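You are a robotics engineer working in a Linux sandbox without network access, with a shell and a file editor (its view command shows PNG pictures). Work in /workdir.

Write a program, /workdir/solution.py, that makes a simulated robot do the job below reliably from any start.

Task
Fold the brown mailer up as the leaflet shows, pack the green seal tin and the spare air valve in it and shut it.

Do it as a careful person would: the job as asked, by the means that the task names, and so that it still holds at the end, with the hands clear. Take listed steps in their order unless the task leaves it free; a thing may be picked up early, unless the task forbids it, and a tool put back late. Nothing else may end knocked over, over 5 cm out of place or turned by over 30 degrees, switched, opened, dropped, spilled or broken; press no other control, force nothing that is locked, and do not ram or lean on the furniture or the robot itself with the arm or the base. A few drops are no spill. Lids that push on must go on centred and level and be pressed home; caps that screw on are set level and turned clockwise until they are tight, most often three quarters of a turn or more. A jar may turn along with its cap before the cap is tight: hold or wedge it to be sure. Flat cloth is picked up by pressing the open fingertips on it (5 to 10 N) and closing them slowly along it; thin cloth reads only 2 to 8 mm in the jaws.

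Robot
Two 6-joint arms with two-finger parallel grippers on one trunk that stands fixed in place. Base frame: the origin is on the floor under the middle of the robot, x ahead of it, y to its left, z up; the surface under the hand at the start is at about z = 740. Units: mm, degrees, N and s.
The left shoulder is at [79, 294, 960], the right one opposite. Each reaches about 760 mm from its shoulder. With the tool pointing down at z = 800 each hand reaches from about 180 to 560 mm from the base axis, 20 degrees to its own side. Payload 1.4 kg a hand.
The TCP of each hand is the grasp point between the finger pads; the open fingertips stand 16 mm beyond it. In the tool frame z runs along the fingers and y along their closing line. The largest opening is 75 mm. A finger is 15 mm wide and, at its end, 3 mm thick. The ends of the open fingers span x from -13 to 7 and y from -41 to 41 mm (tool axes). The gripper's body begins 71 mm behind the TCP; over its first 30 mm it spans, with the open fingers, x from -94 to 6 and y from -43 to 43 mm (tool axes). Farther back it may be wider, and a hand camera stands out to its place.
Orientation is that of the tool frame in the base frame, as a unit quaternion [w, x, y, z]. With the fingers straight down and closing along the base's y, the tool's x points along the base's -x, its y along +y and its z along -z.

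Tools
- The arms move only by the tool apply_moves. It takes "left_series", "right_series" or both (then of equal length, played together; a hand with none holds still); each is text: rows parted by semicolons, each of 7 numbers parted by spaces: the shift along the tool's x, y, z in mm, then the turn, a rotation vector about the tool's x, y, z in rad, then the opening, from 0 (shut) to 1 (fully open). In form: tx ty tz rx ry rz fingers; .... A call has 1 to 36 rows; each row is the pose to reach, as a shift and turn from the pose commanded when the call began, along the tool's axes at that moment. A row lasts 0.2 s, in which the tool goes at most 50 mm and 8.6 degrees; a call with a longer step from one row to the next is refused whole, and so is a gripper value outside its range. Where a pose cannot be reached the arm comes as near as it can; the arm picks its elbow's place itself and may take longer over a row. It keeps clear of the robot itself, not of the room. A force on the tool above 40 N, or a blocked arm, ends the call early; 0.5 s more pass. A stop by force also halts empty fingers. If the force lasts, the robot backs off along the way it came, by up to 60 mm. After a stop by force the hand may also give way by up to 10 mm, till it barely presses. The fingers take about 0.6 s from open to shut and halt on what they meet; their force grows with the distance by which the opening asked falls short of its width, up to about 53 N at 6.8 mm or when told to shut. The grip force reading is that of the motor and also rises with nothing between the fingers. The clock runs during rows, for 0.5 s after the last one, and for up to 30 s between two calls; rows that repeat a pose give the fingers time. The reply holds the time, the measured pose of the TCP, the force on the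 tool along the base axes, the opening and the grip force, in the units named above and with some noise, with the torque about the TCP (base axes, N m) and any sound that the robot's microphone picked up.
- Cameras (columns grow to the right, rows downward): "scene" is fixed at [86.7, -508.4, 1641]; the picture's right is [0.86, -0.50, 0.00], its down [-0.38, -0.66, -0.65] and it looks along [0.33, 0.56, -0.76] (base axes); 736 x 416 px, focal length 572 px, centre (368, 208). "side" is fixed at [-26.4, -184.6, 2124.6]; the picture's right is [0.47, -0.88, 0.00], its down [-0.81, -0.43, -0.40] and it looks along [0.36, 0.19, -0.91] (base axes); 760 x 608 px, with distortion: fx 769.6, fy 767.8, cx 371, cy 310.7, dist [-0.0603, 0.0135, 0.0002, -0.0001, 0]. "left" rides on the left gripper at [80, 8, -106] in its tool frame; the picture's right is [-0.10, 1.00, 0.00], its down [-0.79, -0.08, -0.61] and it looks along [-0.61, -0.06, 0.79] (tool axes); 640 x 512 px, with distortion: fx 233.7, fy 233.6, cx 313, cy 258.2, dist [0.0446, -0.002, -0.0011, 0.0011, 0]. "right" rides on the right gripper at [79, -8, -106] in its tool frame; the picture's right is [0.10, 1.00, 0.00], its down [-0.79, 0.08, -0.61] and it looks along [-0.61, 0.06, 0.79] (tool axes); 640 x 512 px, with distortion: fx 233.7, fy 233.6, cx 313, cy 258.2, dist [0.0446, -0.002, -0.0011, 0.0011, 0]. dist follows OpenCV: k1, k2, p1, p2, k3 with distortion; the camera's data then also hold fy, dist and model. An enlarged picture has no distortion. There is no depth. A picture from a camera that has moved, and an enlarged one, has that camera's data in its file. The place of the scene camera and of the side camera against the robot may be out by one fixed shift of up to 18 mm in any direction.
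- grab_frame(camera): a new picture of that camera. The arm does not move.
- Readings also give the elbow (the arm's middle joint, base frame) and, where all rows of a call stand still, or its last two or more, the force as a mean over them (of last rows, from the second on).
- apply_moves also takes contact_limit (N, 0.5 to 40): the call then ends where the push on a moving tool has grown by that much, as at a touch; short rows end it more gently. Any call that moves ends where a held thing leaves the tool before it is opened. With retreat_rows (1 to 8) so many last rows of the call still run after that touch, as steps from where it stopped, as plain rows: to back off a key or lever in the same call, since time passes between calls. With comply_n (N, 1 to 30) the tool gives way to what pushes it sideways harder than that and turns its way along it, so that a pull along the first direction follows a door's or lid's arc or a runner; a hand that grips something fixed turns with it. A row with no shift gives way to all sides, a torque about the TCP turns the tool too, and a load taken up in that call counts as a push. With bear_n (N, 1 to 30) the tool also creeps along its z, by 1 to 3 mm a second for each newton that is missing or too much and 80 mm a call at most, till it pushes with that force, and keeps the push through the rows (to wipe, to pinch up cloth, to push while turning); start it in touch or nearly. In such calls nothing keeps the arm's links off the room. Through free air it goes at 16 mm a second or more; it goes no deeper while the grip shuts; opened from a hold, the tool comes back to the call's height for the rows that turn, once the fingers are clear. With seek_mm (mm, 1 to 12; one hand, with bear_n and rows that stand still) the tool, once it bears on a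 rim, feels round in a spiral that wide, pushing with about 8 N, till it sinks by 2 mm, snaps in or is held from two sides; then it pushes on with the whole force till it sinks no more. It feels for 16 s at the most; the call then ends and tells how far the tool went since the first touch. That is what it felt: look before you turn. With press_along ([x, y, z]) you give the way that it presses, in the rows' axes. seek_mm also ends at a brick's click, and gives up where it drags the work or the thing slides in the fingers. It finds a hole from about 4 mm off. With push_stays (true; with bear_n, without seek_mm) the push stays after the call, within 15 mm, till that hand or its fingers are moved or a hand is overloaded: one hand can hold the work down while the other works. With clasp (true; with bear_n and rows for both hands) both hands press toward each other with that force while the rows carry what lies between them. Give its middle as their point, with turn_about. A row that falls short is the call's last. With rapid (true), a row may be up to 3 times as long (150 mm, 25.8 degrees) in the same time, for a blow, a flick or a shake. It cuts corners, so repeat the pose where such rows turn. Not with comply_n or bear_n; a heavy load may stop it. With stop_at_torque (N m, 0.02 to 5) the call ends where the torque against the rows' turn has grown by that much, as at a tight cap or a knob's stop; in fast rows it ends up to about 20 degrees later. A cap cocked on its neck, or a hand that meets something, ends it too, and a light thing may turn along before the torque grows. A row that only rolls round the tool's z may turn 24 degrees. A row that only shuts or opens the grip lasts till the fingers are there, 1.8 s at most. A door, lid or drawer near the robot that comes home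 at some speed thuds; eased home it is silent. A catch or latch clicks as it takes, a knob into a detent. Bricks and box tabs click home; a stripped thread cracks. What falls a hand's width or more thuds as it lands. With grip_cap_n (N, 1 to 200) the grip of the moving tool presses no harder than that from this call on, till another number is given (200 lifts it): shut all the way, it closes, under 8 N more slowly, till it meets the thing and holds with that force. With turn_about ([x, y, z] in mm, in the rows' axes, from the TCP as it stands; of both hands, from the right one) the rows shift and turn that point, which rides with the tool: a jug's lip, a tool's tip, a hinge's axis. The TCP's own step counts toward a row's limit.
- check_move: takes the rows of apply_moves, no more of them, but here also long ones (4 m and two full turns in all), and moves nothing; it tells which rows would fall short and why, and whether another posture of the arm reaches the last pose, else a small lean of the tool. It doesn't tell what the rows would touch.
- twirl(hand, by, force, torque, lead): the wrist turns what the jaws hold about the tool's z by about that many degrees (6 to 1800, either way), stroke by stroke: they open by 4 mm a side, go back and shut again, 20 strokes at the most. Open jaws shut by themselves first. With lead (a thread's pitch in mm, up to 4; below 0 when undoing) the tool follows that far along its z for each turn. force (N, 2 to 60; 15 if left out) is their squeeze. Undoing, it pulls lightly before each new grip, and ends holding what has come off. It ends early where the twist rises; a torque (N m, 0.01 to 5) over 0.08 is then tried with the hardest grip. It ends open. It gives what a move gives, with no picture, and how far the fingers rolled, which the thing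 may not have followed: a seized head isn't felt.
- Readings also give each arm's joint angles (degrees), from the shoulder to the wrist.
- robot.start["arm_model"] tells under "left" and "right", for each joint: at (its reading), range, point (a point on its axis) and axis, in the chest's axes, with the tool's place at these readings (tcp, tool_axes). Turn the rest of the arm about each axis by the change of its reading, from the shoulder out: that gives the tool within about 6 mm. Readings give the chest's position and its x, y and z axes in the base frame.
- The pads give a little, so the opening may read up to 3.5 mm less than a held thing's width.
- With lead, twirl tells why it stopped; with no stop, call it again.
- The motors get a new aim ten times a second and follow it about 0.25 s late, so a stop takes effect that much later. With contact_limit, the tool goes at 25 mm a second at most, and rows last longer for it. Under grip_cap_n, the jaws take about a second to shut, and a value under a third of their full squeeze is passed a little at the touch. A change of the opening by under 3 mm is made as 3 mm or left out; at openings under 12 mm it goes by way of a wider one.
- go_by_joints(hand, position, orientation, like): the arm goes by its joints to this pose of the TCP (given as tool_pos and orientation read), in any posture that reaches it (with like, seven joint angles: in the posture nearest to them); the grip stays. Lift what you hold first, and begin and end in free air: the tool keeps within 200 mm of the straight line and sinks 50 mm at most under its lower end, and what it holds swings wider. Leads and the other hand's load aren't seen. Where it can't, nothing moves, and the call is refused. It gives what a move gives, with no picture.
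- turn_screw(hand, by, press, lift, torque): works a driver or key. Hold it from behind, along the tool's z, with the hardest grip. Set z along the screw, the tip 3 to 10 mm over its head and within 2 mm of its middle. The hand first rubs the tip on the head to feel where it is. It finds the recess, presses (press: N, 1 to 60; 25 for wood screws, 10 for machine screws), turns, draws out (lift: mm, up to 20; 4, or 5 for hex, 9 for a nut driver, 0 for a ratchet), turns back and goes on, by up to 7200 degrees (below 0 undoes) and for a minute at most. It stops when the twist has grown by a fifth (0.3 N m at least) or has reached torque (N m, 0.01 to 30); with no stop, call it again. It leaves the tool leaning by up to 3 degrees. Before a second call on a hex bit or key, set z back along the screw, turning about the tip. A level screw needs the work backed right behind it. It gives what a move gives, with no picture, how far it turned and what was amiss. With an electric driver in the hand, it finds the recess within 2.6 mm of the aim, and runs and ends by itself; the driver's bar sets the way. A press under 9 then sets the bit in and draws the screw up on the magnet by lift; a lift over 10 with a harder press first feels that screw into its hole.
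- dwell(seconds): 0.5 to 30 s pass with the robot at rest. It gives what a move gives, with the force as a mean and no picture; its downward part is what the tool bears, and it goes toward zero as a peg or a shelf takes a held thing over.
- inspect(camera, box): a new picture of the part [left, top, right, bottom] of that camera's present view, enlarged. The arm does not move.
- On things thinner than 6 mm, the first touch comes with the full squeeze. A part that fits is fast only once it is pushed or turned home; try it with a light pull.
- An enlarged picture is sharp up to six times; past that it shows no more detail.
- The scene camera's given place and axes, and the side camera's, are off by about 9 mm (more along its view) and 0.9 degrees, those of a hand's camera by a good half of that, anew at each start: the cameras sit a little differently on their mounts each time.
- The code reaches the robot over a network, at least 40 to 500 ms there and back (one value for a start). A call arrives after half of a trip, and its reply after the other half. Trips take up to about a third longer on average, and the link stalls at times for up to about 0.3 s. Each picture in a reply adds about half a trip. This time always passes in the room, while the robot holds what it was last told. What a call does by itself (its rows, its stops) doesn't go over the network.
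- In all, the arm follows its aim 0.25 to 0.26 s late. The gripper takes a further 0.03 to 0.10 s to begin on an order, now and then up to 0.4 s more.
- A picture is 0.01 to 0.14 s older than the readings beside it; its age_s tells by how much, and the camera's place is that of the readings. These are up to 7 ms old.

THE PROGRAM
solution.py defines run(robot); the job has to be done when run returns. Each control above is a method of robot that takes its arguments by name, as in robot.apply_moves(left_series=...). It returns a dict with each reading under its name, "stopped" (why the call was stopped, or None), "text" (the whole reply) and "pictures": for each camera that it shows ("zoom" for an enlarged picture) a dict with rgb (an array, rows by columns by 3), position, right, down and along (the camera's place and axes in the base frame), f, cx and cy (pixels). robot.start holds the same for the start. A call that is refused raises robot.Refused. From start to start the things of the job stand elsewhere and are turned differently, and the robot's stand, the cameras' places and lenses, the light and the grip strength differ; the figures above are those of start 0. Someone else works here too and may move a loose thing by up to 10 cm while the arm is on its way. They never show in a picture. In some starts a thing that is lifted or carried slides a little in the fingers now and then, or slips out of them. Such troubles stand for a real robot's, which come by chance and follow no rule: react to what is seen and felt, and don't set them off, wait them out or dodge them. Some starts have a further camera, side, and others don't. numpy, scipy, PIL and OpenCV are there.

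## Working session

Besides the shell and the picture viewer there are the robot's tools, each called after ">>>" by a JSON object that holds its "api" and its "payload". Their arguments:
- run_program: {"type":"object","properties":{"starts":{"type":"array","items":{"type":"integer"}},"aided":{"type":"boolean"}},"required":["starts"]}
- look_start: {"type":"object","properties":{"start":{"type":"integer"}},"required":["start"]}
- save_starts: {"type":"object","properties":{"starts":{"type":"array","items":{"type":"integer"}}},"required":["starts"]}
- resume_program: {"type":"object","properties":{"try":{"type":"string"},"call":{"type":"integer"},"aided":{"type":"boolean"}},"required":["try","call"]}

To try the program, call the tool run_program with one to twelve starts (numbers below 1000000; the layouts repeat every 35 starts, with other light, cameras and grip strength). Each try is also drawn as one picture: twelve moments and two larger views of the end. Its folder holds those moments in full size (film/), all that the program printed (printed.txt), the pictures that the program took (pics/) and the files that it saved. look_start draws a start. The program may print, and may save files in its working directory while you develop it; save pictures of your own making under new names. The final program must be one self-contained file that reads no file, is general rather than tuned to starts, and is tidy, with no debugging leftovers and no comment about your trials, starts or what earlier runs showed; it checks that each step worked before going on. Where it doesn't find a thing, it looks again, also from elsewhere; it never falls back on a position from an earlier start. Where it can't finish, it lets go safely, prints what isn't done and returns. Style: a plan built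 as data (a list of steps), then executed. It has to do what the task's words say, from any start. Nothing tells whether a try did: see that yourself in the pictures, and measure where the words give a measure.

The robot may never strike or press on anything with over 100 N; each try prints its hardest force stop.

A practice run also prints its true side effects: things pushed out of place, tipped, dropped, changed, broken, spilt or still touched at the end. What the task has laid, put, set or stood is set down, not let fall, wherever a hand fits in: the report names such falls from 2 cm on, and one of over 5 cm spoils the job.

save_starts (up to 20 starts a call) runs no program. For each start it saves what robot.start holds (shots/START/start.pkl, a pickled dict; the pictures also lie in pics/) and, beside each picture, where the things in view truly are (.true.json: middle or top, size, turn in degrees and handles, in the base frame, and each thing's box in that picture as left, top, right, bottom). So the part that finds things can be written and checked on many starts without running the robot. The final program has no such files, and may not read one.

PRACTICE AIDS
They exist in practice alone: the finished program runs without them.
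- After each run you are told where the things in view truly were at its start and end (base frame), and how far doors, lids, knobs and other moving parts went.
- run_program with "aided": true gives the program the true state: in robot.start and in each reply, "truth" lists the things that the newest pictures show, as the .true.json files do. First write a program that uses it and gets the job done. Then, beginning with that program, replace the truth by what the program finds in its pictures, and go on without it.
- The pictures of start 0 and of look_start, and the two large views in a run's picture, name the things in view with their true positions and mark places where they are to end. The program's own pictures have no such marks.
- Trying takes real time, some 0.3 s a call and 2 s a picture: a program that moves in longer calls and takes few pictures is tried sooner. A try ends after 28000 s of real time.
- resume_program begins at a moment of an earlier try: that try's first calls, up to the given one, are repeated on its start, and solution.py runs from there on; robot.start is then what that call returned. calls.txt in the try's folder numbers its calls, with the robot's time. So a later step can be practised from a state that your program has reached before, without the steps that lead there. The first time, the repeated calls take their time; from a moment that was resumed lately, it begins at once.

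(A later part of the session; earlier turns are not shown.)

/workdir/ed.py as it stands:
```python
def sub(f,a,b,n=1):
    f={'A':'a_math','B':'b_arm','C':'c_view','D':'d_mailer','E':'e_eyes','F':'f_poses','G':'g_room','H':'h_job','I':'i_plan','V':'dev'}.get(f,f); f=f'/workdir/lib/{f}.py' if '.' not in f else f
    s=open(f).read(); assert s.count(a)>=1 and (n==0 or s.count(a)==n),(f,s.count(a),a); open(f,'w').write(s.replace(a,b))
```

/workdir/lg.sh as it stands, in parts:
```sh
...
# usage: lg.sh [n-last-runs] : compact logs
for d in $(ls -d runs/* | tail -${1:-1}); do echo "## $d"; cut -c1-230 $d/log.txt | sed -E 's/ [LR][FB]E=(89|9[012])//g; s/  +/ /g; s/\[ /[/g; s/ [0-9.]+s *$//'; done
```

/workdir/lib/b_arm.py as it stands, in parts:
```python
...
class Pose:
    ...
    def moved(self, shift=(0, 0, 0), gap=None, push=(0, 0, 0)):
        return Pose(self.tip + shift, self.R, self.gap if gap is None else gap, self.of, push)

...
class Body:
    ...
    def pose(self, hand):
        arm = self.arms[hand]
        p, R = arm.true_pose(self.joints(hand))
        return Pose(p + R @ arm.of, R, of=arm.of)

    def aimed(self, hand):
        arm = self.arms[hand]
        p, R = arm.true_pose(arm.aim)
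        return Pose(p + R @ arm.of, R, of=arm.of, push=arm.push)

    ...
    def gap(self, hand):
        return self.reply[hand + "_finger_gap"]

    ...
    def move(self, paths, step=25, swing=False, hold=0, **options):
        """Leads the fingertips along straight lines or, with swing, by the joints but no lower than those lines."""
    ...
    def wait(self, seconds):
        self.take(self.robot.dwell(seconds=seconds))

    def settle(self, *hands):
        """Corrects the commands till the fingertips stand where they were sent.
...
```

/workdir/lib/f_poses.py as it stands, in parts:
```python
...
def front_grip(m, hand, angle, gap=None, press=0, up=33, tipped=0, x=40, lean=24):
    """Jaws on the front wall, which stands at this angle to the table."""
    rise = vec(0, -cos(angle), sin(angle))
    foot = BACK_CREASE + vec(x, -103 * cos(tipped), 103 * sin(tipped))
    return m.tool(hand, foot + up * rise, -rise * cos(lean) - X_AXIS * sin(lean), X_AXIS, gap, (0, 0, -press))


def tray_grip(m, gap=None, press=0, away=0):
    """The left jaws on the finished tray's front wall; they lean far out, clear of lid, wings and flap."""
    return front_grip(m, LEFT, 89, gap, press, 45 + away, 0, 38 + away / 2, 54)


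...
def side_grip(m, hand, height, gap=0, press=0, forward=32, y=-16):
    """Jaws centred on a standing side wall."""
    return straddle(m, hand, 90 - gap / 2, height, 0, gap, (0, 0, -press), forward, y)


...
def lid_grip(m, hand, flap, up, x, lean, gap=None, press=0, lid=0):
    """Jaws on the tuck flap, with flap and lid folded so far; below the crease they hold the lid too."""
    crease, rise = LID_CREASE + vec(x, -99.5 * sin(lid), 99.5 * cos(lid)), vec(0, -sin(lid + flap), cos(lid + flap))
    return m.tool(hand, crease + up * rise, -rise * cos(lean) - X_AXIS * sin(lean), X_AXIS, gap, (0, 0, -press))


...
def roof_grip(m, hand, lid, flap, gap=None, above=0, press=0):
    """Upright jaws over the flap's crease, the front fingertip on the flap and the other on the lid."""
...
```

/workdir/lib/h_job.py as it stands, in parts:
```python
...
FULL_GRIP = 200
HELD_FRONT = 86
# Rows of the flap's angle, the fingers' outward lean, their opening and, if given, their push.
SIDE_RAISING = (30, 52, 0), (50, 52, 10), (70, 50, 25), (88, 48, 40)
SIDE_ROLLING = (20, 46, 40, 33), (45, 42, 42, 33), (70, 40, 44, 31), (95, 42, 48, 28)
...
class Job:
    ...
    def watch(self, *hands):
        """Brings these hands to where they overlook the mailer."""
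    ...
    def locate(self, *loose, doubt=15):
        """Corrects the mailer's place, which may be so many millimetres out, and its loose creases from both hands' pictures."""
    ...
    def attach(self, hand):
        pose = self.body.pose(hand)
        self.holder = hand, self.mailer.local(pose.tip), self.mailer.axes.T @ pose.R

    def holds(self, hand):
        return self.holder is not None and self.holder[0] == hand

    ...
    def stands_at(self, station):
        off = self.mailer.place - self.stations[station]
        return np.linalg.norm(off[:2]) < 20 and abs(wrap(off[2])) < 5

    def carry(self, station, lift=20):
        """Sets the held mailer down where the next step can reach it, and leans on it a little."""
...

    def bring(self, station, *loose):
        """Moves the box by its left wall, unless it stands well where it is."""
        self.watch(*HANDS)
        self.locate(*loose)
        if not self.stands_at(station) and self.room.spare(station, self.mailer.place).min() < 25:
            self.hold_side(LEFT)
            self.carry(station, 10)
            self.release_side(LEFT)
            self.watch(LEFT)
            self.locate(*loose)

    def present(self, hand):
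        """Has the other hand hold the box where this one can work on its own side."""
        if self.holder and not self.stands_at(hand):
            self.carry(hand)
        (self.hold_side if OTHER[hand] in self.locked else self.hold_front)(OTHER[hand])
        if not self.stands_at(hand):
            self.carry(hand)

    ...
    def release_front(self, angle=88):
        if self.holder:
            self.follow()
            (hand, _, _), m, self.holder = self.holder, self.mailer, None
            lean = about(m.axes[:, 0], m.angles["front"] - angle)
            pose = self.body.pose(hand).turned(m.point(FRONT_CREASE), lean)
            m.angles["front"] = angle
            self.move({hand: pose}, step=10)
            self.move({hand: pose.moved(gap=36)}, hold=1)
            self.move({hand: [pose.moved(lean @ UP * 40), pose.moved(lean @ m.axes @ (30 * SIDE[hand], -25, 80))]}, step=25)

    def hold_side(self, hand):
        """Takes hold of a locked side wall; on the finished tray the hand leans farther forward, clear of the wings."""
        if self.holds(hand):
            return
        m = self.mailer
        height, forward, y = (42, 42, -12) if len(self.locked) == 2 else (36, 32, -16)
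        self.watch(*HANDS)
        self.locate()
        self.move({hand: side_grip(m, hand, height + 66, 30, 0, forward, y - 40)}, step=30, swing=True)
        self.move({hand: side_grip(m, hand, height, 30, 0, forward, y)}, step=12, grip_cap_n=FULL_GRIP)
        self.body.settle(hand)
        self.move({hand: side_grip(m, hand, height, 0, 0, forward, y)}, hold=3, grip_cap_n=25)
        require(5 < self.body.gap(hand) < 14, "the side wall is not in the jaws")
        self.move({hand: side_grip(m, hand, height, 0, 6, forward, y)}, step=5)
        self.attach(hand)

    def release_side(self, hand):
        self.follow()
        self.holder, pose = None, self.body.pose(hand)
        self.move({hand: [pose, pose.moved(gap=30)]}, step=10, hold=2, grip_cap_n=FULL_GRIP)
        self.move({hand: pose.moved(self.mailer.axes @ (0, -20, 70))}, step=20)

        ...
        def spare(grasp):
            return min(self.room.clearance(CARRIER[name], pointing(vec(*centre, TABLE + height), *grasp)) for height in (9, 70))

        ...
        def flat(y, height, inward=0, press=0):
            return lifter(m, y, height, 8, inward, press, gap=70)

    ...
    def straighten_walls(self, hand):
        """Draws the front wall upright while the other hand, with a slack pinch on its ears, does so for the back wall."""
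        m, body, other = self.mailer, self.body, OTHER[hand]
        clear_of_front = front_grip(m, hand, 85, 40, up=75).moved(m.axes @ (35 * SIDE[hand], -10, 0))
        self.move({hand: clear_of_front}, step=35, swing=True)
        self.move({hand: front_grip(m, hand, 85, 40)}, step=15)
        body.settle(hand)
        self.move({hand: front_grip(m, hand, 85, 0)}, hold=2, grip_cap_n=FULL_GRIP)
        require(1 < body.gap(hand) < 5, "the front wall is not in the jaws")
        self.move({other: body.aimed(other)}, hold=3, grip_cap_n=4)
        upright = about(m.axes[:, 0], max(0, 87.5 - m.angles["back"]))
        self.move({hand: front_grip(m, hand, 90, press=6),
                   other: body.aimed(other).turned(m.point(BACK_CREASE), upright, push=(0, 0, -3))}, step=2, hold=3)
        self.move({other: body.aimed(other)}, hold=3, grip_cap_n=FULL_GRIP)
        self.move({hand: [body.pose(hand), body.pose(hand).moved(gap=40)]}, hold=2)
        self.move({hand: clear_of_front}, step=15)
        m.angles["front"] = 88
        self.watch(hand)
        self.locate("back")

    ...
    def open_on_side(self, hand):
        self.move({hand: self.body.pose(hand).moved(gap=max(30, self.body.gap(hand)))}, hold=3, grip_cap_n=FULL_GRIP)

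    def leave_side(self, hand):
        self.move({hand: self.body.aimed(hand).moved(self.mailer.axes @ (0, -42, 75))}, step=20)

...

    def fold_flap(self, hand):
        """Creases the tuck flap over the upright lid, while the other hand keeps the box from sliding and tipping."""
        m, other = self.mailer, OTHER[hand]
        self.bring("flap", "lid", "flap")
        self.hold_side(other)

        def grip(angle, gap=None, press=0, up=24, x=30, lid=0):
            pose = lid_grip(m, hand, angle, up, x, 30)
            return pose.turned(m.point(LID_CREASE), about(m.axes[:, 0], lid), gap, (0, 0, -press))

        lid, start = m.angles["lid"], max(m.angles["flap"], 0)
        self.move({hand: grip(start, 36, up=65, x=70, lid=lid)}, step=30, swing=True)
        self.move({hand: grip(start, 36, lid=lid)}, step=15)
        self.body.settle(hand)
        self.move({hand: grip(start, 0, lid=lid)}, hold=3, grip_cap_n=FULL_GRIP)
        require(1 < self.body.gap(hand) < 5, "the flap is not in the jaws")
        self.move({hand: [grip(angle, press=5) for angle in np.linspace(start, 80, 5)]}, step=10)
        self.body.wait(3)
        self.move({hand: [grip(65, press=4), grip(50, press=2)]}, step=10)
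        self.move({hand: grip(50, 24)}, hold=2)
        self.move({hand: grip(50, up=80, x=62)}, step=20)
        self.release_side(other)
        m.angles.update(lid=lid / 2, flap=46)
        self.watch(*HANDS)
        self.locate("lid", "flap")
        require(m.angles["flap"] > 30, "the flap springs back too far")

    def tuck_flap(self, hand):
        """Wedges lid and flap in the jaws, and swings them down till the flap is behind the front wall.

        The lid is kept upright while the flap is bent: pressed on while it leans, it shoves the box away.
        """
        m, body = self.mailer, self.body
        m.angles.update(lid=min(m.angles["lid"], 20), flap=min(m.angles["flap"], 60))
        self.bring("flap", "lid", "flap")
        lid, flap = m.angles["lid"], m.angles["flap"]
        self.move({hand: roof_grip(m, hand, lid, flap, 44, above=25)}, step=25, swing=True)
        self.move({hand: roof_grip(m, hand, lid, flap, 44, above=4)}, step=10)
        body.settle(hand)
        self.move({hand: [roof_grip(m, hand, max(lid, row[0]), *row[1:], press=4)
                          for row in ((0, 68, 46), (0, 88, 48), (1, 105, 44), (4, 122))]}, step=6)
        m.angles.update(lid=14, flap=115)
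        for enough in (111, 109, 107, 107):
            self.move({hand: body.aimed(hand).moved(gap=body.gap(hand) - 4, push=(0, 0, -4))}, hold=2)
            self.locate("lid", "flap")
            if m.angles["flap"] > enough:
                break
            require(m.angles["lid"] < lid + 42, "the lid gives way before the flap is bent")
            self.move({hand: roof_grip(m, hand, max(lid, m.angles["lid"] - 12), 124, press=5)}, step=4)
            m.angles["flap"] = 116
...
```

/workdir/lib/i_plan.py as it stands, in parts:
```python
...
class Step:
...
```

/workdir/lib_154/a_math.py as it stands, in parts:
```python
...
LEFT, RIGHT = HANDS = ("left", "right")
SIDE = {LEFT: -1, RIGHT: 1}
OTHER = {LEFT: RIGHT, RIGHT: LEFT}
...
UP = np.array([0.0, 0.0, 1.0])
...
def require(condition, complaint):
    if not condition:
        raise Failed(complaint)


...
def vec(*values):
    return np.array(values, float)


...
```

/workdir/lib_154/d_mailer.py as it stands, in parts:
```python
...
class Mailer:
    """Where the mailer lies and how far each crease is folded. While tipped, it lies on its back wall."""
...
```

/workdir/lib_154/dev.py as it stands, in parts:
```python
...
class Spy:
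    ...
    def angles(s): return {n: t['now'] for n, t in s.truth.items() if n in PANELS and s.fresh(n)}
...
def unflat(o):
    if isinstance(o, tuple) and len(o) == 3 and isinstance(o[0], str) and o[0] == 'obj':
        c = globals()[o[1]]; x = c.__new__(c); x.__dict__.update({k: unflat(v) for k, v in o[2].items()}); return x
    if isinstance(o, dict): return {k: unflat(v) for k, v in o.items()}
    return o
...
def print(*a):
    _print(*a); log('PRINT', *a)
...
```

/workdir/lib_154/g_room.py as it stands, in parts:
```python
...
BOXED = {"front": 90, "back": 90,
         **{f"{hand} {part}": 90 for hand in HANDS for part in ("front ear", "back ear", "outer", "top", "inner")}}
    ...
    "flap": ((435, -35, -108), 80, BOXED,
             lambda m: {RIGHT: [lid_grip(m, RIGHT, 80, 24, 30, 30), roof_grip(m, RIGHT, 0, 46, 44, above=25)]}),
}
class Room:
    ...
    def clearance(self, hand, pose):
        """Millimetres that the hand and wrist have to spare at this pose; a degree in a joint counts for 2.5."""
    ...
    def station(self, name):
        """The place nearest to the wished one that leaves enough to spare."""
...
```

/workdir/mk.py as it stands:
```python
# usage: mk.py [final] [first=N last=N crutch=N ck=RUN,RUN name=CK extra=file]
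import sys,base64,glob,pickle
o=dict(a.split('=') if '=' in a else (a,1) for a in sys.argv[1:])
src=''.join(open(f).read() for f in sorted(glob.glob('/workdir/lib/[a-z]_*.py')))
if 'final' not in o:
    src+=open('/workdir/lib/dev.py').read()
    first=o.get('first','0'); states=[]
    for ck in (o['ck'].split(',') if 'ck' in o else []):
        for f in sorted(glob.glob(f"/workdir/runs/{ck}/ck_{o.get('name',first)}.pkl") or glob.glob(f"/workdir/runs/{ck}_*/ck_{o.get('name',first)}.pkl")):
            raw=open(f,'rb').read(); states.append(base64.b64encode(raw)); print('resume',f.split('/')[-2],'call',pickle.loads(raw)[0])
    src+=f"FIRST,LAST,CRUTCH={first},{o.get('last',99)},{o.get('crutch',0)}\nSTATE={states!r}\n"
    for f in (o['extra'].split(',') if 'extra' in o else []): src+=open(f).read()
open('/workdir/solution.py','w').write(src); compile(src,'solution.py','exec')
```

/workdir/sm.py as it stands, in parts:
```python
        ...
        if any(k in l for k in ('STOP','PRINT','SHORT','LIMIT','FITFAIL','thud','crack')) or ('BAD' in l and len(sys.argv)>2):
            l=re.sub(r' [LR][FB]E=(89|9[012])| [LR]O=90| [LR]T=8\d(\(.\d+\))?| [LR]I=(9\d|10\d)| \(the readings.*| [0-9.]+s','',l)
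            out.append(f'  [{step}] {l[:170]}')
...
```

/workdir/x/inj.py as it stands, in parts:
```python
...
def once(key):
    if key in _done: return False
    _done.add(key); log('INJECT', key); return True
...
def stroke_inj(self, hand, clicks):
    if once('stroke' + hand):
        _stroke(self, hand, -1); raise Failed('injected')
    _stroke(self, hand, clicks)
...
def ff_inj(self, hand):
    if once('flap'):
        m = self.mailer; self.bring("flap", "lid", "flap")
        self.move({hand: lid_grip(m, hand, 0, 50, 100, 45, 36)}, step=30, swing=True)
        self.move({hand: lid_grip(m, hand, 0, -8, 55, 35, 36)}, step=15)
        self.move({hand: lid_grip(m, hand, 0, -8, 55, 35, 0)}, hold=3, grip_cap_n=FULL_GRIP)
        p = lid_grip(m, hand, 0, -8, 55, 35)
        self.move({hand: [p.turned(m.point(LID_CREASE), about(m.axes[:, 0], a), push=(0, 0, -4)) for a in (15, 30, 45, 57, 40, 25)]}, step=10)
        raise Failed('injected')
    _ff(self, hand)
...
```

```bash
cd /workdir; cat > /tmp/e.py <<'E'
from ed import sub
s=open('/workdir/lib/h_job.py').read()
def between(a,b): 
    i=s.index(a); return s[i:s.index(b,i)]
sub('H', between('    def bring(self','    def present('), '''    def bring(self, station, *loose):
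        """Moves the finished tray, unless it stands well where it is."""
        self.watch(*HANDS)
        self.locate(*loose)
        if not self.stands_at(station) and self.room.spare(station, self.mailer.place).min() < 25:
            self.hold_tray()
            self.carry(station, 10)
            self.release_front()
            self.watch(LEFT)
            self.locate(*loose)

''')
sub('H', between('    def hold_side(self','    def release_side('), '''    def hold_tray(self):
        m = self.mailer
        self.move({LEFT: tray_grip(m, 40, away=55)}, step=30, swing=True)
        self.move({LEFT: tray_grip(m, 40)}, step=15)
        self.body.settle(LEFT)
        self.move({LEFT: tray_grip(m, 0)}, hold=3, grip_cap_n=FULL_GRIP)
        require(1 < self.body.gap(LEFT) < 5, "the front wall is not in the jaws")
        self.move({LEFT: tray_grip(m, press=7)}, step=5)
        self.attach(LEFT)

    def hold_side(self, hand):
        """Takes hold of a locked side wall."""
        if self.holds(hand):
            return
        m = self.mailer
        self.watch(*HANDS)
        self.locate()
        self.move({hand: side_grip(m, hand, 100, 30, y=-56)}, step=30, swing=True)
        self.move({hand: side_grip(m, hand, 36, 30)}, step=12, grip_cap_n=FULL_GRIP)
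        self.body.settle(hand)
        self.move({hand: side_grip(m, hand, 36)}, hold=3, grip_cap_n=25)
        require(5 < self.body.gap(hand) < 14, "the side wall is not in the jaws")
        self.move({hand: side_grip(m, hand, 36, press=6)}, step=5)
        self.attach(hand)

''')
sub('H','''[pose.moved(lean @ UP * 40), pose.moved(lean @ m.axes @ (30 * SIDE[hand], -25, 80))]}, step=25)''',
 '''[pose.moved(lean @ m.axes @ (x * SIDE[hand], y, z)) for x, y, z in ((12, 0, 35), (35, -25, 80))]}, step=25)''')
sub('H', between('    def fold_flap(self','        m.angles.update(lid=14, flap=115)'), '''    def fold_flap(self, hand):
        """Creases the tuck flap and bends the lid back for it, while the left hand keeps the box from sliding and tipping."""
        m = self.mailer
        self.bring("flap", "lid", "flap")
        self.hold_tray()

        def grip(lid, flap, gap=None, press=0, up=24, x=30):
            return lid_grip(m, hand, flap, up, x, 30, gap, press, lid)

        start = vec(m.angles["lid"], max(m.angles["flap"], 0))
        self.move({hand: grip(*start, 36, up=65, x=70)}, step=30, swing=True)
        self.move({hand: grip(*start, 36)}, step=15)
        self.body.settle(hand)
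        self.move({hand: grip(*start, 0)}, hold=3, grip_cap_n=FULL_GRIP)
        require(1 < self.body.gap(hand) < 5, "the flap is not in the jaws")
        self.move({hand: [grip(*angles, press=3) for angles in np.linspace(start, FLAP_CREASING, 7)]}, step=10)
        self.body.wait(3)
        self.move({hand: [grip(-14, 90, press=2), grip(0, 72)]}, step=10)
        self.move({hand: grip(0, 72, 24)}, hold=2)
        self.move({hand: grip(0, 72, up=80, x=62)}, step=20)
        self.release_front()
        m.angles.update(lid=0, flap=70)
        self.watch(*HANDS)
        self.locate("lid", "flap")
        require(m.angles["flap"] > 45 + max(m.angles["lid"], 0), "the flap springs back too far")

    def tuck_flap(self, hand):
        """Wedges lid and flap in the jaws, and swings them down till the flap is behind the front wall.

        The lid is kept upright while the flap is bent: pressed on while it leans, it shoves the box away.
        """
        m, body = self.mailer, self.body
        m.angles.update(lid=min(m.angles["lid"], 30), flap=min(m.angles["flap"], 80))
        self.bring("flap", "lid", "flap")
        lid, flap = m.angles["lid"], m.angles["flap"]
        self.move({hand: roof_grip(m, hand, lid, flap, 52, above=25)}, step=25, swing=True)
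        self.move({hand: roof_grip(m, hand, lid, flap, 52, above=4)}, step=10)
        body.settle(hand)
        self.move({hand: [roof_grip(m, hand, max(lid, row[0]), *row[1:], press=4)
                          for row in ((0, 88, 48), (1, 105, 44), (4, 122))]}, step=6)
''')
sub('H','''HELD_FRONT = 86
''','''HELD_FRONT = 86
FLAP_CREASING = -28, 108
''')
sub('H','''        clear_of_front = front_grip(m, hand, 85, 40, up=75).moved(m.axes @ (35 * SIDE[hand], -10, 0))
        self.move({hand: clear_of_front}, step=35, swing=True)
        self.move({hand: front_grip(m, hand, 85, 40)}, step=15)
        body.settle(hand)
        self.move({hand: front_grip(m, hand, 85, 0)}, hold=2, grip_cap_n=FULL_GRIP)''','''        clear_of_front = front_grip(m, hand, 85, 36, up=100, x=42)
        self.move({hand: clear_of_front}, step=35, swing=True)
        self.move({hand: front_grip(m, hand, 85, 36, up=38, x=30)}, step=15)
        body.settle(hand)
        self.move({hand: front_grip(m, hand, 85, 0, up=38, x=30)}, hold=2, grip_cap_n=FULL_GRIP)''')
sub('H','''{hand: front_grip(m, hand, 90, press=6),''','''{hand: front_grip(m, hand, 90, press=6, up=38, x=30),''')
sub('H','''body.pose(hand).moved(gap=40)]}, hold=2)''','''body.pose(hand).moved(gap=36)]}, hold=2)''')
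sub('G','''             lambda m: {RIGHT: [lid_grip(m, RIGHT, 80, 24, 30, 30), roof_grip(m, RIGHT, 0, 46, 44, above=25)]}),''',
'''             lambda m: {RIGHT: [lid_grip(m, RIGHT, 80, 24, 30, 30), lid_grip(m, RIGHT, 108, 24, 30, 30, lid=-28),
                                roof_grip(m, RIGHT, 0, 72, 52, above=25)], LEFT: [tray_grip(m)]}),''')
sub('/workdir/x/inj.py',"    if once('flap'):","    if int(self.body.robot.start['left_tool_pos'][0] * 10) % 2 and once('flap'):")
sub('/workdir/x/inj.py',"    if once('stroke' + hand):","    if hand == RIGHT and once('stroke' + hand):")
E
python3 -c "exec(open('/tmp/e.py').read())"; cat > /tmp/c.py <<'E'
exec(open('/workdir/L.py').read())
import glob,pickle
exec(open('/workdir/lib/dev.py').read().split("def flat(o)")[1].join(["def flat(o)",""]).split("def checkpoint")[0])
S=set()
for f in sorted(glob.glob('/workdir/runs/15[2567]_*/ck_9.pkl')+glob.glob('/workdir/runs/142_*/ck_17.pkl')):
    J=unflat(pickle.load(open(f,'rb'))[1]); J.room.arms=J.body.arms
    p=J.room.station('flap'); m=Mailer(p,BOXED)
    S.add(str((p.round(),J.room.spare('flap',p).round()[:4],[round(J.room.clearance(RIGHT,lid_grip(m,RIGHT,a[1],24,30,30,lid=a[0]))) for a in np.linspace((0,0),FLAP_CREASING,7)],round(J.room.clearance(RIGHT,lid_grip(m,RIGHT,0,65,70,30))))))
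print('\n'.join(S))
E
python3 /tmp/c.py; grep -n "def stands_at" -A3 lib/h_job.py
```

```text
(array([ 440.,  -13., -110.]), array([42., 40., 77., 53.]), [84, 123, 163, 142, 117, 98, 40], 65)
(array([ 440.,  -14., -110.]), array([42., 39., 78., 65.]), [85, 124, 163, 142, 116, 98, 39], 66)
(array([ 432.,   -6., -109.]), array([42., 39., 79., 67.]), [86, 124, 163, 141, 116, 98, 39], 67)
(array([ 436.,   -7., -109.]), array([42., 40., 77., 42.]), [84, 123, 163, 142, 117, 98, 40], 65)
(array([ 440.,  -13., -110.]), array([42., 40., 77., 67.]), [84, 123, 163, 142, 117, 98, 40], 65)
(array([ 436.,   -7., -108.]), array([42., 39., 76., 40.]), [84, 123, 163, 143, 117, 99, 39], 64)
(array([ 440.,  -13., -110.]), array([42., 40., 77., 48.]), [84, 123, 163, 142, 117, 98, 40], 65)
(array([ 440.,  -13., -110.]), array([42., 40., 77., 66.]), [84, 123, 163, 142, 117, 98, 40], 65)
129:    def stands_at(self, station):
130-        off = self.mailer.place - self.stations[station]
131-        return np.linalg.norm(off[:2]) < 20 and abs(wrap(off[2])) < 5
132-
```

```bash
cd /workdir; python3 mk.py extra=x/inj.py
```

```text
(no output)
```

>>> {"api": "run_program", "payload": {"starts": [26,29,31,34,84], "aided": true}}

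```text
start 26: the program ran to its end; ended at 992 s after 553 calls; force stops 0; side effects: none; picture: runs/158_start26/film.png
truly, at the start (base frame, mm): brown mailer middle [412.0, -95.0, 741.0], turned -125.0 degrees; green seal tin middle [382.0, 186.0, 748.0], turned 98.0 degrees; brown mailer inside top [415.0, -97.0, 743.0], turned -125.0 degrees; spare air valve middle [428.0, -342.0, 749.0], turned -18.0 degrees; brown mailer right inner wall middle [304.0, -252.0, 741.0], turned to -0.0 degrees (shut 90.0, open 0.0); brown mailer right wall top middle [322.0, -224.0, 741.0], turned to -0.0 degrees (shut 90.0, open 0.0); brown mailer right outer wall middle [342.0, -197.0, 741.0], turned to -0.0 degrees (shut 90.0, open 0.0); brown mailer right front ear middle [282.0, -141.0, 741.0], turned to -0.0 degrees (shut 90.0, open 0.0); brown mailer right back ear middle [414.0, -233.0, 741.0], turned to 0.0 degrees (shut 90.0, open 0.0); brown mailer front wall middle [345.0, -48.0, 741.0], turned to 0.0 degrees (shut 90.0, open 0.0); brown mailer left front ear middle [410.0, 44.0, 741.0], turned to -0.0 degrees (shut 90.0, open 0.0); brown mailer right lid wing middle [486.0, -273.0, 741.0], turned to 0.0 degrees (shut 90.0, open 0.0); brown mailer back wall middle [480.0, -141.0, 741.0], turned to -0.0 degrees (shut 90.0, open 0.0); brown mailer left outer wall middle [483.0, 7.0, 741.0], turned to -0.0 degrees (shut 90.0, open 0.0); brown mailer left wall top middle [502.0, 35.0, 741.0], turned to -0.0 degrees (shut 90.0, open 0.0); brown mailer left inner wall middle [521.0, 62.0, 741.0], turned to -0.0 degrees (shut 90.0, open 0.0)
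truly, at the end (base frame, mm): brown mailer middle [438.0, -16.0, 741.0], turned -113.0 degrees; green seal tin middle [445.0, 9.0, 751.0], turned 75.0 degrees; brown mailer inside top [441.0, -18.0, 743.0], turned -113.0 degrees; spare air valve middle [422.0, -48.0, 752.0], turned -22.0 degrees; brown mailer right wall top middle [403.0, -100.0, 803.0], turned to 81.2 degrees (shut 90.0, open 0.0); brown mailer right outer wall middle [402.0, -103.0, 772.0], turned to 89.6 degrees (shut 90.0, open 0.0); brown mailer right front ear middle [376.0, -88.0, 771.0], turned to 89.5 degrees (shut 90.0, open 0.0); brown mailer right inner wall middle [405.0, -96.0, 774.0], turned to 98.1 degrees (shut 90.0, open 0.0); brown mailer right lid wing middle [408.0, -91.0, 778.0], turned to 94.1 degrees (shut 90.0, open 0.0); brown mailer right back ear middle [429.0, -110.0, 770.0], turned to 89.5 degrees (shut 90.0, open 0.0); brown mailer left front ear middle [445.0, 78.0, 771.0], turned to 89.5 degrees (shut 90.0, open 0.0); brown mailer left wall top middle [472.0, 67.0, 803.0], turned to 80.4 degrees (shut 90.0, open 0.0); brown mailer left outer wall middle [474.0, 70.0, 772.0], turned to 89.6 degrees (shut 90.0, open 0.0); brown mailer left inner wall middle [471.0, 63.0, 774.0], turned to 98.9 degrees (shut 90.0, open 0.0); brown mailer left lid wing middle [470.0, 57.0, 778.0], turned to 95.6 degrees (shut 90.0, open 0.0); brown mailer front wall middle [390.0, 4.0, 772.0], turned to 89.2 degrees (shut 90.0, open 0.0)
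truly, parts that move: brown mailer right inner wall turns from 90 (shut) to 0 (open) degrees: -0 at the start, -0.1 to 111.7 on the way, 98.1 at the end; brown mailer right wall top turns from 90 (shut) to 0 (open) degrees: -0 at the start, -0.1 to 99 on the way, 81.2 at the end; brown mailer right outer wall turns from 90 (shut) to 0 (open) degrees: -0 at the start, -1.6 to 90.4 on the way, 89.6 at the end; brown mailer right front ear turns from 90 (shut) to 0 (open) degrees: -0 at the start, -22.5 to 164.7 on the way, 89.5 at the end; brown mailer right back ear turns from 90 (shut) to 0 (open) degrees: 0 at the start, -0.1 to 148.2 on the way, 89.5 at the end; brown mailer front wall turns from 90 (shut) to 0 (open) degrees: 0 at the start, -4.1 to 146.2 on the way, 89.2 at the end; brown mailer left front ear turns from 90 (shut) to 0 (open) degrees: -0 at the start, -22.5 to 165.3 on the way, 89.5 at the end; brown mailer right lid wing turns from 90 (shut) to 0 (open) degrees: 0 at the start, 0 to 160.3 on the way, 94.1 at the end
locking the right side: injected
DONE 991s

start 29: the program ran to its end; ended at 936 s after 570 calls; force stops 0; side effects: none; picture: runs/158_start29/film.png
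truly, at the start (base frame, mm): brown mailer middle [479.0, -64.0, 741.0], turned 42.0 degrees; green seal tin middle [459.0, 358.0, 748.0], turned -131.0 degrees; brown mailer inside top [476.0, -61.0, 743.0], turned 42.0 degrees; spare air valve middle [514.0, -292.0, 749.0], turned -132.0 degrees; brown mailer tuck flap middle [318.0, 113.0, 741.0], turned to -0.0 degrees (shut 90.0, open 0.0); brown mailer lid middle [370.0, 56.0, 741.0], turned to -0.0 degrees (shut 90.0, open 0.0); brown mailer right lid wing middle [447.0, 126.0, 741.0], turned to 0.0 degrees (shut 90.0, open 0.0); brown mailer left lid wing middle [293.0, -14.0, 741.0], turned to 0.0 degrees (shut 90.0, open 0.0); brown mailer back wall middle [424.0, -3.0, 741.0], turned to -0.0 degrees (shut 90.0, open 0.0); brown mailer right back ear middle [508.0, 71.0, 741.0], turned to 0.0 degrees (shut 90.0, open 0.0); brown mailer left back ear middle [341.0, -80.0, 741.0], turned to 0.0 degrees (shut 90.0, open 0.0); brown mailer right outer wall middle [571.0, 19.0, 741.0], turned to -0.0 degrees (shut 90.0, open 0.0); brown mailer left outer wall middle [387.0, -147.0, 741.0], turned to -0.0 degrees (shut 90.0, open 0.0); brown mailer right wall top middle [596.0, 42.0, 741.0], turned to -0.0 degrees (shut 90.0, open 0.0); brown mailer left wall top middle [362.0, -170.0, 741.0], turned to -0.0 degrees (shut 90.0, open 0.0); brown mailer left inner wall middle [338.0, -192.0, 741.0], turned to -0.0 degrees (shut 90.0, open 0.0)
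truly, at the end (base frame, mm): brown mailer middle [441.0, -1.0, 741.0], turned -108.0 degrees; green seal tin middle [447.0, 22.0, 751.0], turned -152.0 degrees; brown mailer inside top [445.0, -2.0, 743.0], turned -108.0 degrees; spare air valve middle [426.0, -32.0, 752.0], turned 160.0 degrees; brown mailer right wall top middle [413.0, -87.0, 803.0], turned to 81.8 degrees (shut 90.0, open 0.0); brown mailer right front ear middle [385.0, -77.0, 771.0], turned to 89.5 degrees (shut 90.0, open 0.0); brown mailer right outer wall middle [412.0, -90.0, 772.0], turned to 89.6 degrees (shut 90.0, open 0.0); brown mailer right inner wall middle [414.0, -83.0, 774.0], turned to 97.5 degrees (shut 90.0, open 0.0); brown mailer right lid wing middle [417.0, -77.0, 778.0], turned to 95.0 degrees (shut 90.0, open 0.0); brown mailer right back ear middle [440.0, -95.0, 770.0], turned to 89.5 degrees (shut 90.0, open 0.0); brown mailer left front ear middle [442.0, 94.0, 771.0], turned to 89.5 degrees (shut 90.0, open 0.0); brown mailer left wall top middle [469.0, 85.0, 803.0], turned to 79.8 degrees (shut 90.0, open 0.0); brown mailer left outer wall middle [470.0, 88.0, 772.0], turned to 89.6 degrees (shut 90.0, open 0.0); brown mailer left inner wall middle [468.0, 81.0, 774.0], turned to 99.5 degrees (shut 90.0, open 0.0); brown mailer left lid wing middle [467.0, 75.0, 778.0], turned to 94.8 degrees (shut 90.0, open 0.0); brown mailer front wall middle [392.0, 15.0, 772.0], turned to 89.2 degrees (shut 90.0, open 0.0)
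truly, parts that move: brown mailer tuck flap turns from 90 (shut) to 0 (open) degrees: -0 at the start, -0.3 to 130.2 on the way, 88.2 at the end; brown mailer lid turns from 90 (shut) to 0 (open) degrees: -0 at the start, -20.5 to 91.5 on the way, 91.4 at the end; brown mailer right lid wing turns from 90 (shut) to 0 (open) degrees: 0 at the start, 0 to 162.4 on the way, 95 at the end; brown mailer left lid wing turns from 90 (shut) to 0 (open) degrees: 0 at the start, 0 to 161.7 on the way, 94.8 at the end; brown mailer back wall turns from 90 (shut) to 0 (open) degrees: -0 at the start, -0 to 136.8 on the way, 91.2 at the end; brown mailer right back ear turns from 90 (shut) to 0 (open) degrees: 0 at the start, -0.2 to 155.6 on the way, 89.5 at the end; brown mailer left back ear turns from 90 (shut) to 0 (open) degrees: 0 at the start, -0.2 to 156.8 on the way, 89.5 at the end; brown mailer right outer wall turns from 90 (shut) to 0 (open) degrees: -0 at the start, -1.7 to 90.4 on the way, 89.6 at the end
locking the right side: injected
DONE 936s

start 31: the program ran to its end; ended at 980 s after 590 calls; force stops 0; side effects: none; picture: runs/158_start31/film.png
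truly, at the start (base frame, mm): brown mailer middle [419.0, -37.0, 741.0], turned 47.0 degrees; green seal tin middle [404.0, 312.0, 748.0], turned -4.0 degrees; brown mailer inside top [416.0, -34.0, 743.0], turned 47.0 degrees; spare air valve middle [396.0, -347.0, 749.0], turned 24.0 degrees; brown mailer left outer wall middle [335.0, -128.0, 741.0], turned to -0.0 degrees (shut 90.0, open 0.0); brown mailer left wall top middle [312.0, -153.0, 741.0], turned to -0.0 degrees (shut 90.0, open 0.0); brown mailer left inner wall middle [289.0, -177.0, 741.0], turned to -0.0 degrees (shut 90.0, open 0.0); brown mailer left back ear middle [284.0, -65.0, 741.0], turned to 0.0 degrees (shut 90.0, open 0.0); brown mailer left front ear middle [402.0, -174.0, 741.0], turned to -0.0 degrees (shut 90.0, open 0.0); brown mailer lid middle [301.0, 74.0, 741.0], turned to -0.0 degrees (shut 90.0, open 0.0); brown mailer right lid wing middle [372.0, 150.0, 741.0], turned to 0.0 degrees (shut 90.0, open 0.0); brown mailer tuck flap middle [244.0, 126.0, 741.0], turned to -0.0 degrees (shut 90.0, open 0.0); brown mailer left lid wing middle [229.0, -3.0, 741.0], turned to 0.0 degrees (shut 90.0, open 0.0); brown mailer back wall middle [359.0, 19.0, 741.0], turned to -0.0 degrees (shut 90.0, open 0.0); brown mailer right back ear middle [437.0, 100.0, 741.0], turned to 0.0 degrees (shut 90.0, open 0.0); brown mailer front wall middle [479.0, -93.0, 741.0], turned to 0.0 degrees (shut 90.0, open 0.0)
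truly, at the end (base frame, mm): brown mailer middle [435.0, -1.0, 741.0], turned -112.0 degrees; brown mailer inside top [439.0, -3.0, 743.0], turned -112.0 degrees; spare air valve middle [420.0, -33.0, 752.0], turned -22.0 degrees; brown mailer right wall top middle [401.0, -85.0, 803.0], turned to 81.2 degrees (shut 90.0, open 0.0); brown mailer right outer wall middle [400.0, -88.0, 772.0], turned to 89.6 degrees (shut 90.0, open 0.0); brown mailer right front ear middle [374.0, -74.0, 771.0], turned to 89.5 degrees (shut 90.0, open 0.0); brown mailer right inner wall middle [403.0, -81.0, 774.0], turned to 98.1 degrees (shut 90.0, open 0.0); brown mailer right lid wing middle [406.0, -77.0, 778.0], turned to 92.1 degrees (shut 90.0, open 0.0); brown mailer right back ear middle [427.0, -95.0, 770.0], turned to 89.5 degrees (shut 90.0, open 0.0); brown mailer left front ear middle [442.0, 93.0, 771.0], turned to 89.5 degrees (shut 90.0, open 0.0); brown mailer left wall top middle [469.0, 82.0, 803.0], turned to 80.8 degrees (shut 90.0, open 0.0); brown mailer left outer wall middle [470.0, 85.0, 772.0], turned to 89.6 degrees (shut 90.0, open 0.0); brown mailer left lid wing middle [467.0, 72.0, 778.0], turned to 94.9 degrees (shut 90.0, open 0.0); brown mailer left inner wall middle [468.0, 79.0, 774.0], turned to 98.4 degrees (shut 90.0, open 0.0); brown mailer front wall middle [387.0, 18.0, 772.0], turned to 89.2 degrees (shut 90.0, open 0.0); brown mailer tuck flap middle [390.0, 17.0, 771.0], turned to 88.2 degrees (shut 90.0, open 0.0)
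truly, parts that move: brown mailer left outer wall turns from 90 (shut) to 0 (open) degrees: -0 at the start, -1.4 to 90.4 on the way, 89.6 at the end; brown mailer left wall top turns from 90 (shut) to 0 (open) degrees: -0 at the start, -0 to 99.5 on the way, 80.8 at the end; brown mailer left inner wall turns from 90 (shut) to 0 (open) degrees: -0 at the start, -0 to 109.5 on the way, 98.4 at the end; brown mailer left back ear turns from 90 (shut) to 0 (open) degrees: 0 at the start, -0.2 to 158.3 on the way, 89.5 at the end; brown mailer left front ear turns from 90 (shut) to 0 (open) degrees: -0 at the start, -22.6 to 165.3 on the way, 89.5 at the end; brown mailer lid turns from 90 (shut) to 0 (open) degrees: -0 at the start, -21.4 to 91.5 on the way, 91.4 at the end; brown mailer right lid wing turns from 90 (shut) to 0 (open) degrees: 0 at the start, 0 to 157.3 on the way, 92.1 at the end; brown mailer tuck flap turns from 90 (shut) to 0 (open) degrees: -0 at the start, -0.5 to 130.6 on the way, 88.2 at the end
locking the right side: injected
DONE 979s

start 34: the program ran to its end; ended at 848 s after 556 calls; force stops 1, the hardest at 40 N; side effects: none; picture: runs/158_start34/film.png
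truly, at the start (base frame, mm): brown mailer middle [275.0, 27.0, 741.0], turned -107.0 degrees; green seal tin middle [394.0, 297.0, 748.0], turned 74.0 degrees; brown mailer inside top [279.0, 26.0, 743.0], turned -107.0 degrees; spare air valve middle [466.0, -250.0, 749.0], turned 15.0 degrees; leaflet middle [588.0, 402.0, 873.0], turned -90.0 degrees; brown mailer left inner wall middle [330.0, 210.0, 741.0], turned to -0.0 degrees (shut 90.0, open 0.0); brown mailer right inner wall middle [219.0, -155.0, 741.0], turned to -0.0 degrees (shut 90.0, open 0.0); brown mailer left wall top middle [321.0, 178.0, 741.0], turned to -0.0 degrees (shut 90.0, open 0.0); brown mailer right lid wing middle [400.0, -120.0, 741.0], turned to 0.0 degrees (shut 90.0, open 0.0); brown mailer right wall top middle [229.0, -124.0, 741.0], turned to -0.0 degrees (shut 90.0, open 0.0); brown mailer right back ear middle [319.0, -104.0, 741.0], turned to 0.0 degrees (shut 90.0, open 0.0)
truly, at the end (base frame, mm): brown mailer middle [432.0, 6.0, 741.0], turned -108.0 degrees; green seal tin middle [439.0, 33.0, 751.0], turned 57.0 degrees; brown mailer inside top [436.0, 5.0, 743.0], turned -108.0 degrees; spare air valve middle [426.0, -27.0, 752.0], turned -18.0 degrees; brown mailer right wall top middle [404.0, -79.0, 803.0], turned to 83.5 degrees (shut 90.0, open 0.0); brown mailer right outer wall middle [403.0, -82.0, 772.0], turned to 89.6 degrees (shut 90.0, open 0.0); brown mailer right inner wall middle [405.0, -76.0, 774.0], turned to 95.8 degrees (shut 90.0, open 0.0); brown mailer right lid wing middle [408.0, -72.0, 778.0], turned to 90.8 degrees (shut 90.0, open 0.0); brown mailer right back ear middle [431.0, -88.0, 770.0], turned to 89.5 degrees (shut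 90.0, open 0.0); brown mailer left front ear middle [433.0, 101.0, 771.0], turned to 89.5 degrees (shut 90.0, open 0.0); brown mailer left wall top middle [461.0, 92.0, 803.0], turned to 82.1 degrees (shut 90.0, open 0.0); brown mailer left outer wall middle [462.0, 95.0, 772.0], turned to 89.6 degrees (shut 90.0, open 0.0); brown mailer left inner wall middle [460.0, 88.0, 774.0], turned to 97.1 degrees (shut 90.0, open 0.0); brown mailer left lid wing middle [459.0, 82.0, 778.0], turned to 94.9 degrees (shut 90.0, open 0.0); brown mailer front wall middle [383.0, 23.0, 772.0], turned to 89.2 degrees (shut 90.0, open 0.0); brown mailer tuck flap middle [386.0, 22.0, 771.0], turned to 88.2 degrees (shut 90.0, open 0.0)
truly, parts that move: brown mailer left inner wall turns from 90 (shut) to 0 (open) degrees: -0 at the start, -0 to 110.9 on the way, 97.1 at the end; brown mailer right inner wall turns from 90 (shut) to 0 (open) degrees: -0 at the start, -0.1 to 108.9 on the way, 95.8 at the end; brown mailer left wall top turns from 90 (shut) to 0 (open) degrees: -0 at the start, -0 to 99.5 on the way, 82.1 at the end; brown mailer right lid wing turns from 90 (shut) to 0 (open) degrees: 0 at the start, 0 to 155.9 on the way, 90.8 at the end; brown mailer right wall top turns from 90 (shut) to 0 (open) degrees: -0 at the start, -0.1 to 98.3 on the way, 83.5 at the end; brown mailer right back ear turns from 90 (shut) to 0 (open) degrees: 0 at the start, -0.1 to 151.6 on the way, 89.5 at the end; brown mailer left outer wall turns from 90 (shut) to 0 (open) degrees: -0 at the start, -1.7 to 90.4 on the way, 89.6 at the end; brown mailer left front ear turns from 90 (shut) to 0 (open) degrees: -0 at the start, -21.8 to 166.2 on the way, 89.5 at the end
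locking the right side: injected
locking the left side: stopped in row 2 (left hand): the force on the tool passed its limit at 40 N (the readings are from after the stop); the commanded pose is now the measured one
pack the valve: the mailer does not look as it should
DONE 848s

start 84: the program ran to its end; ended at 975 s after 573 calls; force stops 0; side effects: none; picture: runs/158_start84/film.png
truly, at the start (base frame, mm): brown mailer middle [387.0, -119.0, 741.0], turned -116.0 degrees; green seal tin middle [337.0, 240.0, 748.0], turned -3.0 degrees; brown mailer inside top [391.0, -121.0, 743.0], turned -116.0 degrees; spare air valve middle [399.0, -327.0, 749.0], turned -96.0 degrees; brown mailer left front ear middle [364.0, 18.0, 741.0], turned to -0.0 degrees (shut 90.0, open 0.0); brown mailer left wall top middle [457.0, 23.0, 741.0], turned to -0.0 degrees (shut 90.0, open 0.0); brown mailer left outer wall middle [442.0, -8.0, 741.0], turned to -0.0 degrees (shut 90.0, open 0.0); brown mailer left inner wall middle [471.0, 52.0, 741.0], turned to -0.0 degrees (shut 90.0, open 0.0); brown mailer front wall middle [314.0, -83.0, 741.0], turned to 0.0 degrees (shut 90.0, open 0.0); brown mailer right outer wall middle [332.0, -230.0, 741.0], turned to -0.0 degrees (shut 90.0, open 0.0); brown mailer right wall top middle [317.0, -260.0, 741.0], turned to -0.0 degrees (shut 90.0, open 0.0); brown mailer right inner wall middle [303.0, -290.0, 741.0], turned to -0.0 degrees (shut 90.0, open 0.0); brown mailer right front ear middle [265.0, -184.0, 741.0], turned to -0.0 degrees (shut 90.0, open 0.0); brown mailer right back ear middle [409.0, -255.0, 741.0], turned to 0.0 degrees (shut 90.0, open 0.0); brown mailer left back ear middle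 [509.0, -53.0, 741.0], turned to 0.0 degrees (shut 90.0, open 0.0); brown mailer back wall middle [461.0, -155.0, 741.0], turned to -0.0 degrees (shut 90.0, open 0.0)
truly, at the end (base frame, mm): brown mailer middle [444.0, 19.0, 741.0], turned -109.0 degrees; green seal tin middle [449.0, 47.0, 751.0], turned -24.0 degrees; brown mailer inside top [448.0, 18.0, 743.0], turned -109.0 degrees; spare air valve middle [431.0, -8.0, 752.0], turned 157.0 degrees; brown mailer right wall top middle [415.0, -66.0, 803.0], turned to 82.7 degrees (shut 90.0, open 0.0); brown mailer right outer wall middle [414.0, -69.0, 772.0], turned to 89.6 degrees (shut 90.0, open 0.0); brown mailer right front ear middle [387.0, -57.0, 771.0], turned to 89.4 degrees (shut 90.0, open 0.0); brown mailer right inner wall middle [416.0, -63.0, 774.0], turned to 96.6 degrees (shut 90.0, open 0.0); brown mailer right lid wing middle [419.0, -57.0, 778.0], turned to 93.9 degrees (shut 90.0, open 0.0); brown mailer right back ear middle [442.0, -75.0, 770.0], turned to 89.5 degrees (shut 90.0, open 0.0); brown mailer left front ear middle [445.0, 114.0, 771.0], turned to 89.5 degrees (shut 90.0, open 0.0); brown mailer left wall top middle [473.0, 105.0, 803.0], turned to 80.7 degrees (shut 90.0, open 0.0); brown mailer left outer wall middle [474.0, 108.0, 772.0], turned to 89.6 degrees (shut 90.0, open 0.0); brown mailer left lid wing middle [471.0, 95.0, 778.0], turned to 94.9 degrees (shut 90.0, open 0.0); brown mailer left inner wall middle [472.0, 101.0, 774.0], turned to 98.5 degrees (shut 90.0, open 0.0); brown mailer front wall middle [395.0, 36.0, 772.0], turned to 89.2 degrees (shut 90.0, open 0.0)
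truly, parts that move: brown mailer left front ear turns from 90 (shut) to 0 (open) degrees: -0 at the start, -22.9 to 165 on the way, 89.5 at the end; brown mailer left wall top turns from 90 (shut) to 0 (open) degrees: -0 at the start, -0 to 99.4 on the way, 80.7 at the end; brown mailer left outer wall turns from 90 (shut) to 0 (open) degrees: -0 at the start, -1.4 to 90.4 on the way, 89.6 at the end; brown mailer left inner wall turns from 90 (shut) to 0 (open) degrees: -0 at the start, -0 to 110.7 on the way, 98.5 at the end; brown mailer front wall turns from 90 (shut) to 0 (open) degrees: 0 at the start, -4.2 to 146.4 on the way, 89.2 at the end; brown mailer right outer wall turns from 90 (shut) to 0 (open) degrees: -0 at the start, -1.8 to 90.4 on the way, 89.6 at the end; brown mailer right wall top turns from 90 (shut) to 0 (open) degrees: -0 at the start, -0.1 to 98.6 on the way, 82.7 at the end; brown mailer right inner wall turns from 90 (shut) to 0 (open) degrees: -0 at the start, -0.1 to 108.9 on the way, 96.6 at the end
locking the right side: injected
fold the tuck flap: injected
DONE 974s
```

```bash
cd /workdir; for s in 26 29 31 34 84; do echo "#### $s"; sed -n '/== 17 /,$p' runs/158_start$s/log.txt | sed -E 's/ +/ /g; s/ [LR][FB]E=(89|9[012])//g; s/ front=(89|9.)//' | grep "fold_flap\|tuck_flap\|lid=[2-9][0-9].*flap=-" | cut -c10-120; done; sed -n '/== 12 /,/== 14/p' runs/158_start34/log.txt | sed -E 's/ +/ /g' | cut -c1-150 | head -14
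```

```text
#### 26
loc fold_flap:1865 [ 439 -15 -110] err [-2 -1 0] LW=96 flap=59(-0) mis 0.04 
loc tuck_flap:1885 [ 439 -15 -110] err [-1 1 0] lid=8(-1) LW=96 flap=124(-0) mis 0.04 
loc tuck_flap:1901 [ 438 -16 -113] err [-2 -1 0] LW=96 mis 0.02 
#### 29
loc fold_flap:1865 [ 445 -6 -108] err [ 0 0 -1] flap=60(-0) RW=95 mis 0.03 
loc tuck_flap:1885 [ 445 -6 -108] err [1 2 0] flap=130(-0) lid=7(-2) RW=95 mis 0.03 
STOP tuck_flap:1894 stopped in row 1 (right hand): the held thing left the tool; the commanded pose is now the 
loc tuck_flap:1901 [ 441 -1 -108] err [0 0 0] mis 0.02 
#### 31
loc fold_flap:1865 [ 441 -6 -109] err [1 0 0] flap=61(-1) mis 0.03 
loc tuck_flap:1885 [ 440 -6 -109] err [0 2 0] lid=5(+0) flap=131(-0) mis 0.04 
loc tuck_flap:1901 [ 435 -1 -112] err [0 0 0] mis 0.01 
#### 34
loc fold_flap:1865 [ 436 2 -107] err [ 0 -5 0] flap=61(+0) mis 0.01 
loc tuck_flap:1885 [ 434 2 -107] err [ 0 -4 0] lid=4(-0) flap=130(+0) mis 0.02 
loc tuck_flap:1901 [ 432 6 -108] err [ 1 -4 0] mis 0.01 
#### 84
loc fold_flap:1865 [ 446 15 -105] err [ 6 -7 0] flap=57(-1) mis 0.03 BAD
loc tuck_flap:1885 [ 446 15 -105] err [11 -2 0] lid=16(-1) flap=124(-1) mis 0.04 BAD
loc tuck_flap:1901 [ 444 19 -109] err [ 7 -4 0] mis 0.02 BAD
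 326 522 == 12 roll the left side in and lock it
 329 525 loc roll_side:1730 [ 408 -166 -86] err [-10 -6 0] front=89 mis 0.03 BAD
 333 532 STOP stroke_side:1772 stopped in row 3 (left hand): the held thing left the tool; the commanded pose is now the measured one
 339 541 HEAR stroke_side:1781 heard: click
 340 542 STOP open_on_side:1784 stopped in row 2 (left hand): the force on the tool passed its limit at 40 N (the readings are from after the 
 341 542 PRINT locking the left side: stopped in row 2 (left hand): the force on the tool passed its limit at 40 N (the readings are from after the st
 345 548 == 13 pack the valve
 350 553 loc bring:1191 [ 410 -168 -86] err [-6 -4 0] mis 0.01 BAD
 360 565 loc carry:1186 [390 14 -82] err [-4 -5 0] front=89 mis 0.16 BAD
 360 565 loc carry:1186 [390 14 -82] err [-4 -5 0] front=89 mis 0.16 BAD
 360 565 PRINT pack the valve: the mailer does not look as it should
 369 578 loc bring:1191 [389 12 -82] err [-2 -1 1] mis 0.02 
 375 589 find valve [401.0, -461.0] err [-16.3 -14.1] 1
 390 607 loc put_in:1450 [389 12 -82] err [-1 -4 0] mis 0.06 
```

```bash
cd /workdir; cat > /tmp/e.py <<'E'
from ed import sub
sub('H','''    def leave_side(self, hand):
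        self.move({hand: self.body.aimed(hand).moved(self.mailer.axes @ (0, -42, 75))}, step=20)

''','')
sub('H','''        self.leave_side(hand)
        m.angles.update({hand + " outer": 42''','''        self.move({hand: self.body.aimed(hand).moved(m.axes @ (0, -42, 75))}, step=20)
        m.angles.update({hand + " outer": 42''')
sub('H','''        self.locked.append(hand)
        self.leave_side(hand)
        self.release_side(OTHER[hand])
''','''        self.locked.append(hand)
''')
sub('H','''                self.open_on_side(hand)
            if self.body.clicks > clicks:''','''                with suppress(Failed):
                    self.open_on_side(hand)
            if self.body.clicks > clicks:''')
sub('I','''(RIGHT,), 1),
''','''(RIGHT,), 1),
    Step("let go of the half-locked tray", Job.let_go),
''')
sub('I','''(LEFT,), 1),
''','''(LEFT,), 1),
    Step("let go of the finished tray", Job.let_go),
''')
E
python3 -c "exec(open('/tmp/e.py').read())"; grep -n "dwell" runs/154_start75/calls.txt | head -12; python3 - <<'E'
import glob,json,re
L=[l.split() for l in open('/workdir/runs/154_start75/calls.txt') if l[0].isdigit()]
g=[l for l in L if l[-1]=='grab_frame']
P=sorted(f.split('/')[-1] for f in glob.glob('/workdir/runs/154_start75/pics/*.png'))
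print(len(g),len(P)); off=len(P)-len(g)
print([(l[0],l[1],p) for l,p in zip(g,P[off:]) if 330<float(l[1])<560][::2])
E
```

```text
155:155 247.1 s dwell
174:174 286.7 s dwell
184:184 315.1 s dwell
190:190 341.6 s dwell
216:216 387.6 s dwell
222:222 414.1 s dwell
248:248 460.5 s dwell
254:254 487.0 s dwell
281:281 533.6 s dwell
287:287 560.1 s dwell
476:476 860.9 s dwell
498:498 903.9 s dwell
147 151
[('193', '346.3', '227_left.png'), ('202', '360.7', '237_left.png'), ('212', '371.8', '248_left.png'), ('225', '418.9', '263_left.png'), ('234', '433.5', '272_left.png'), ('244', '444.8', '283_left.png'), ('257', '491.7', '298_left.png'), ('261', '499.1', '302_left.png'), ('267', '508.4', '308_left.png'), ('277', '519.8', '319_left.png')]
```

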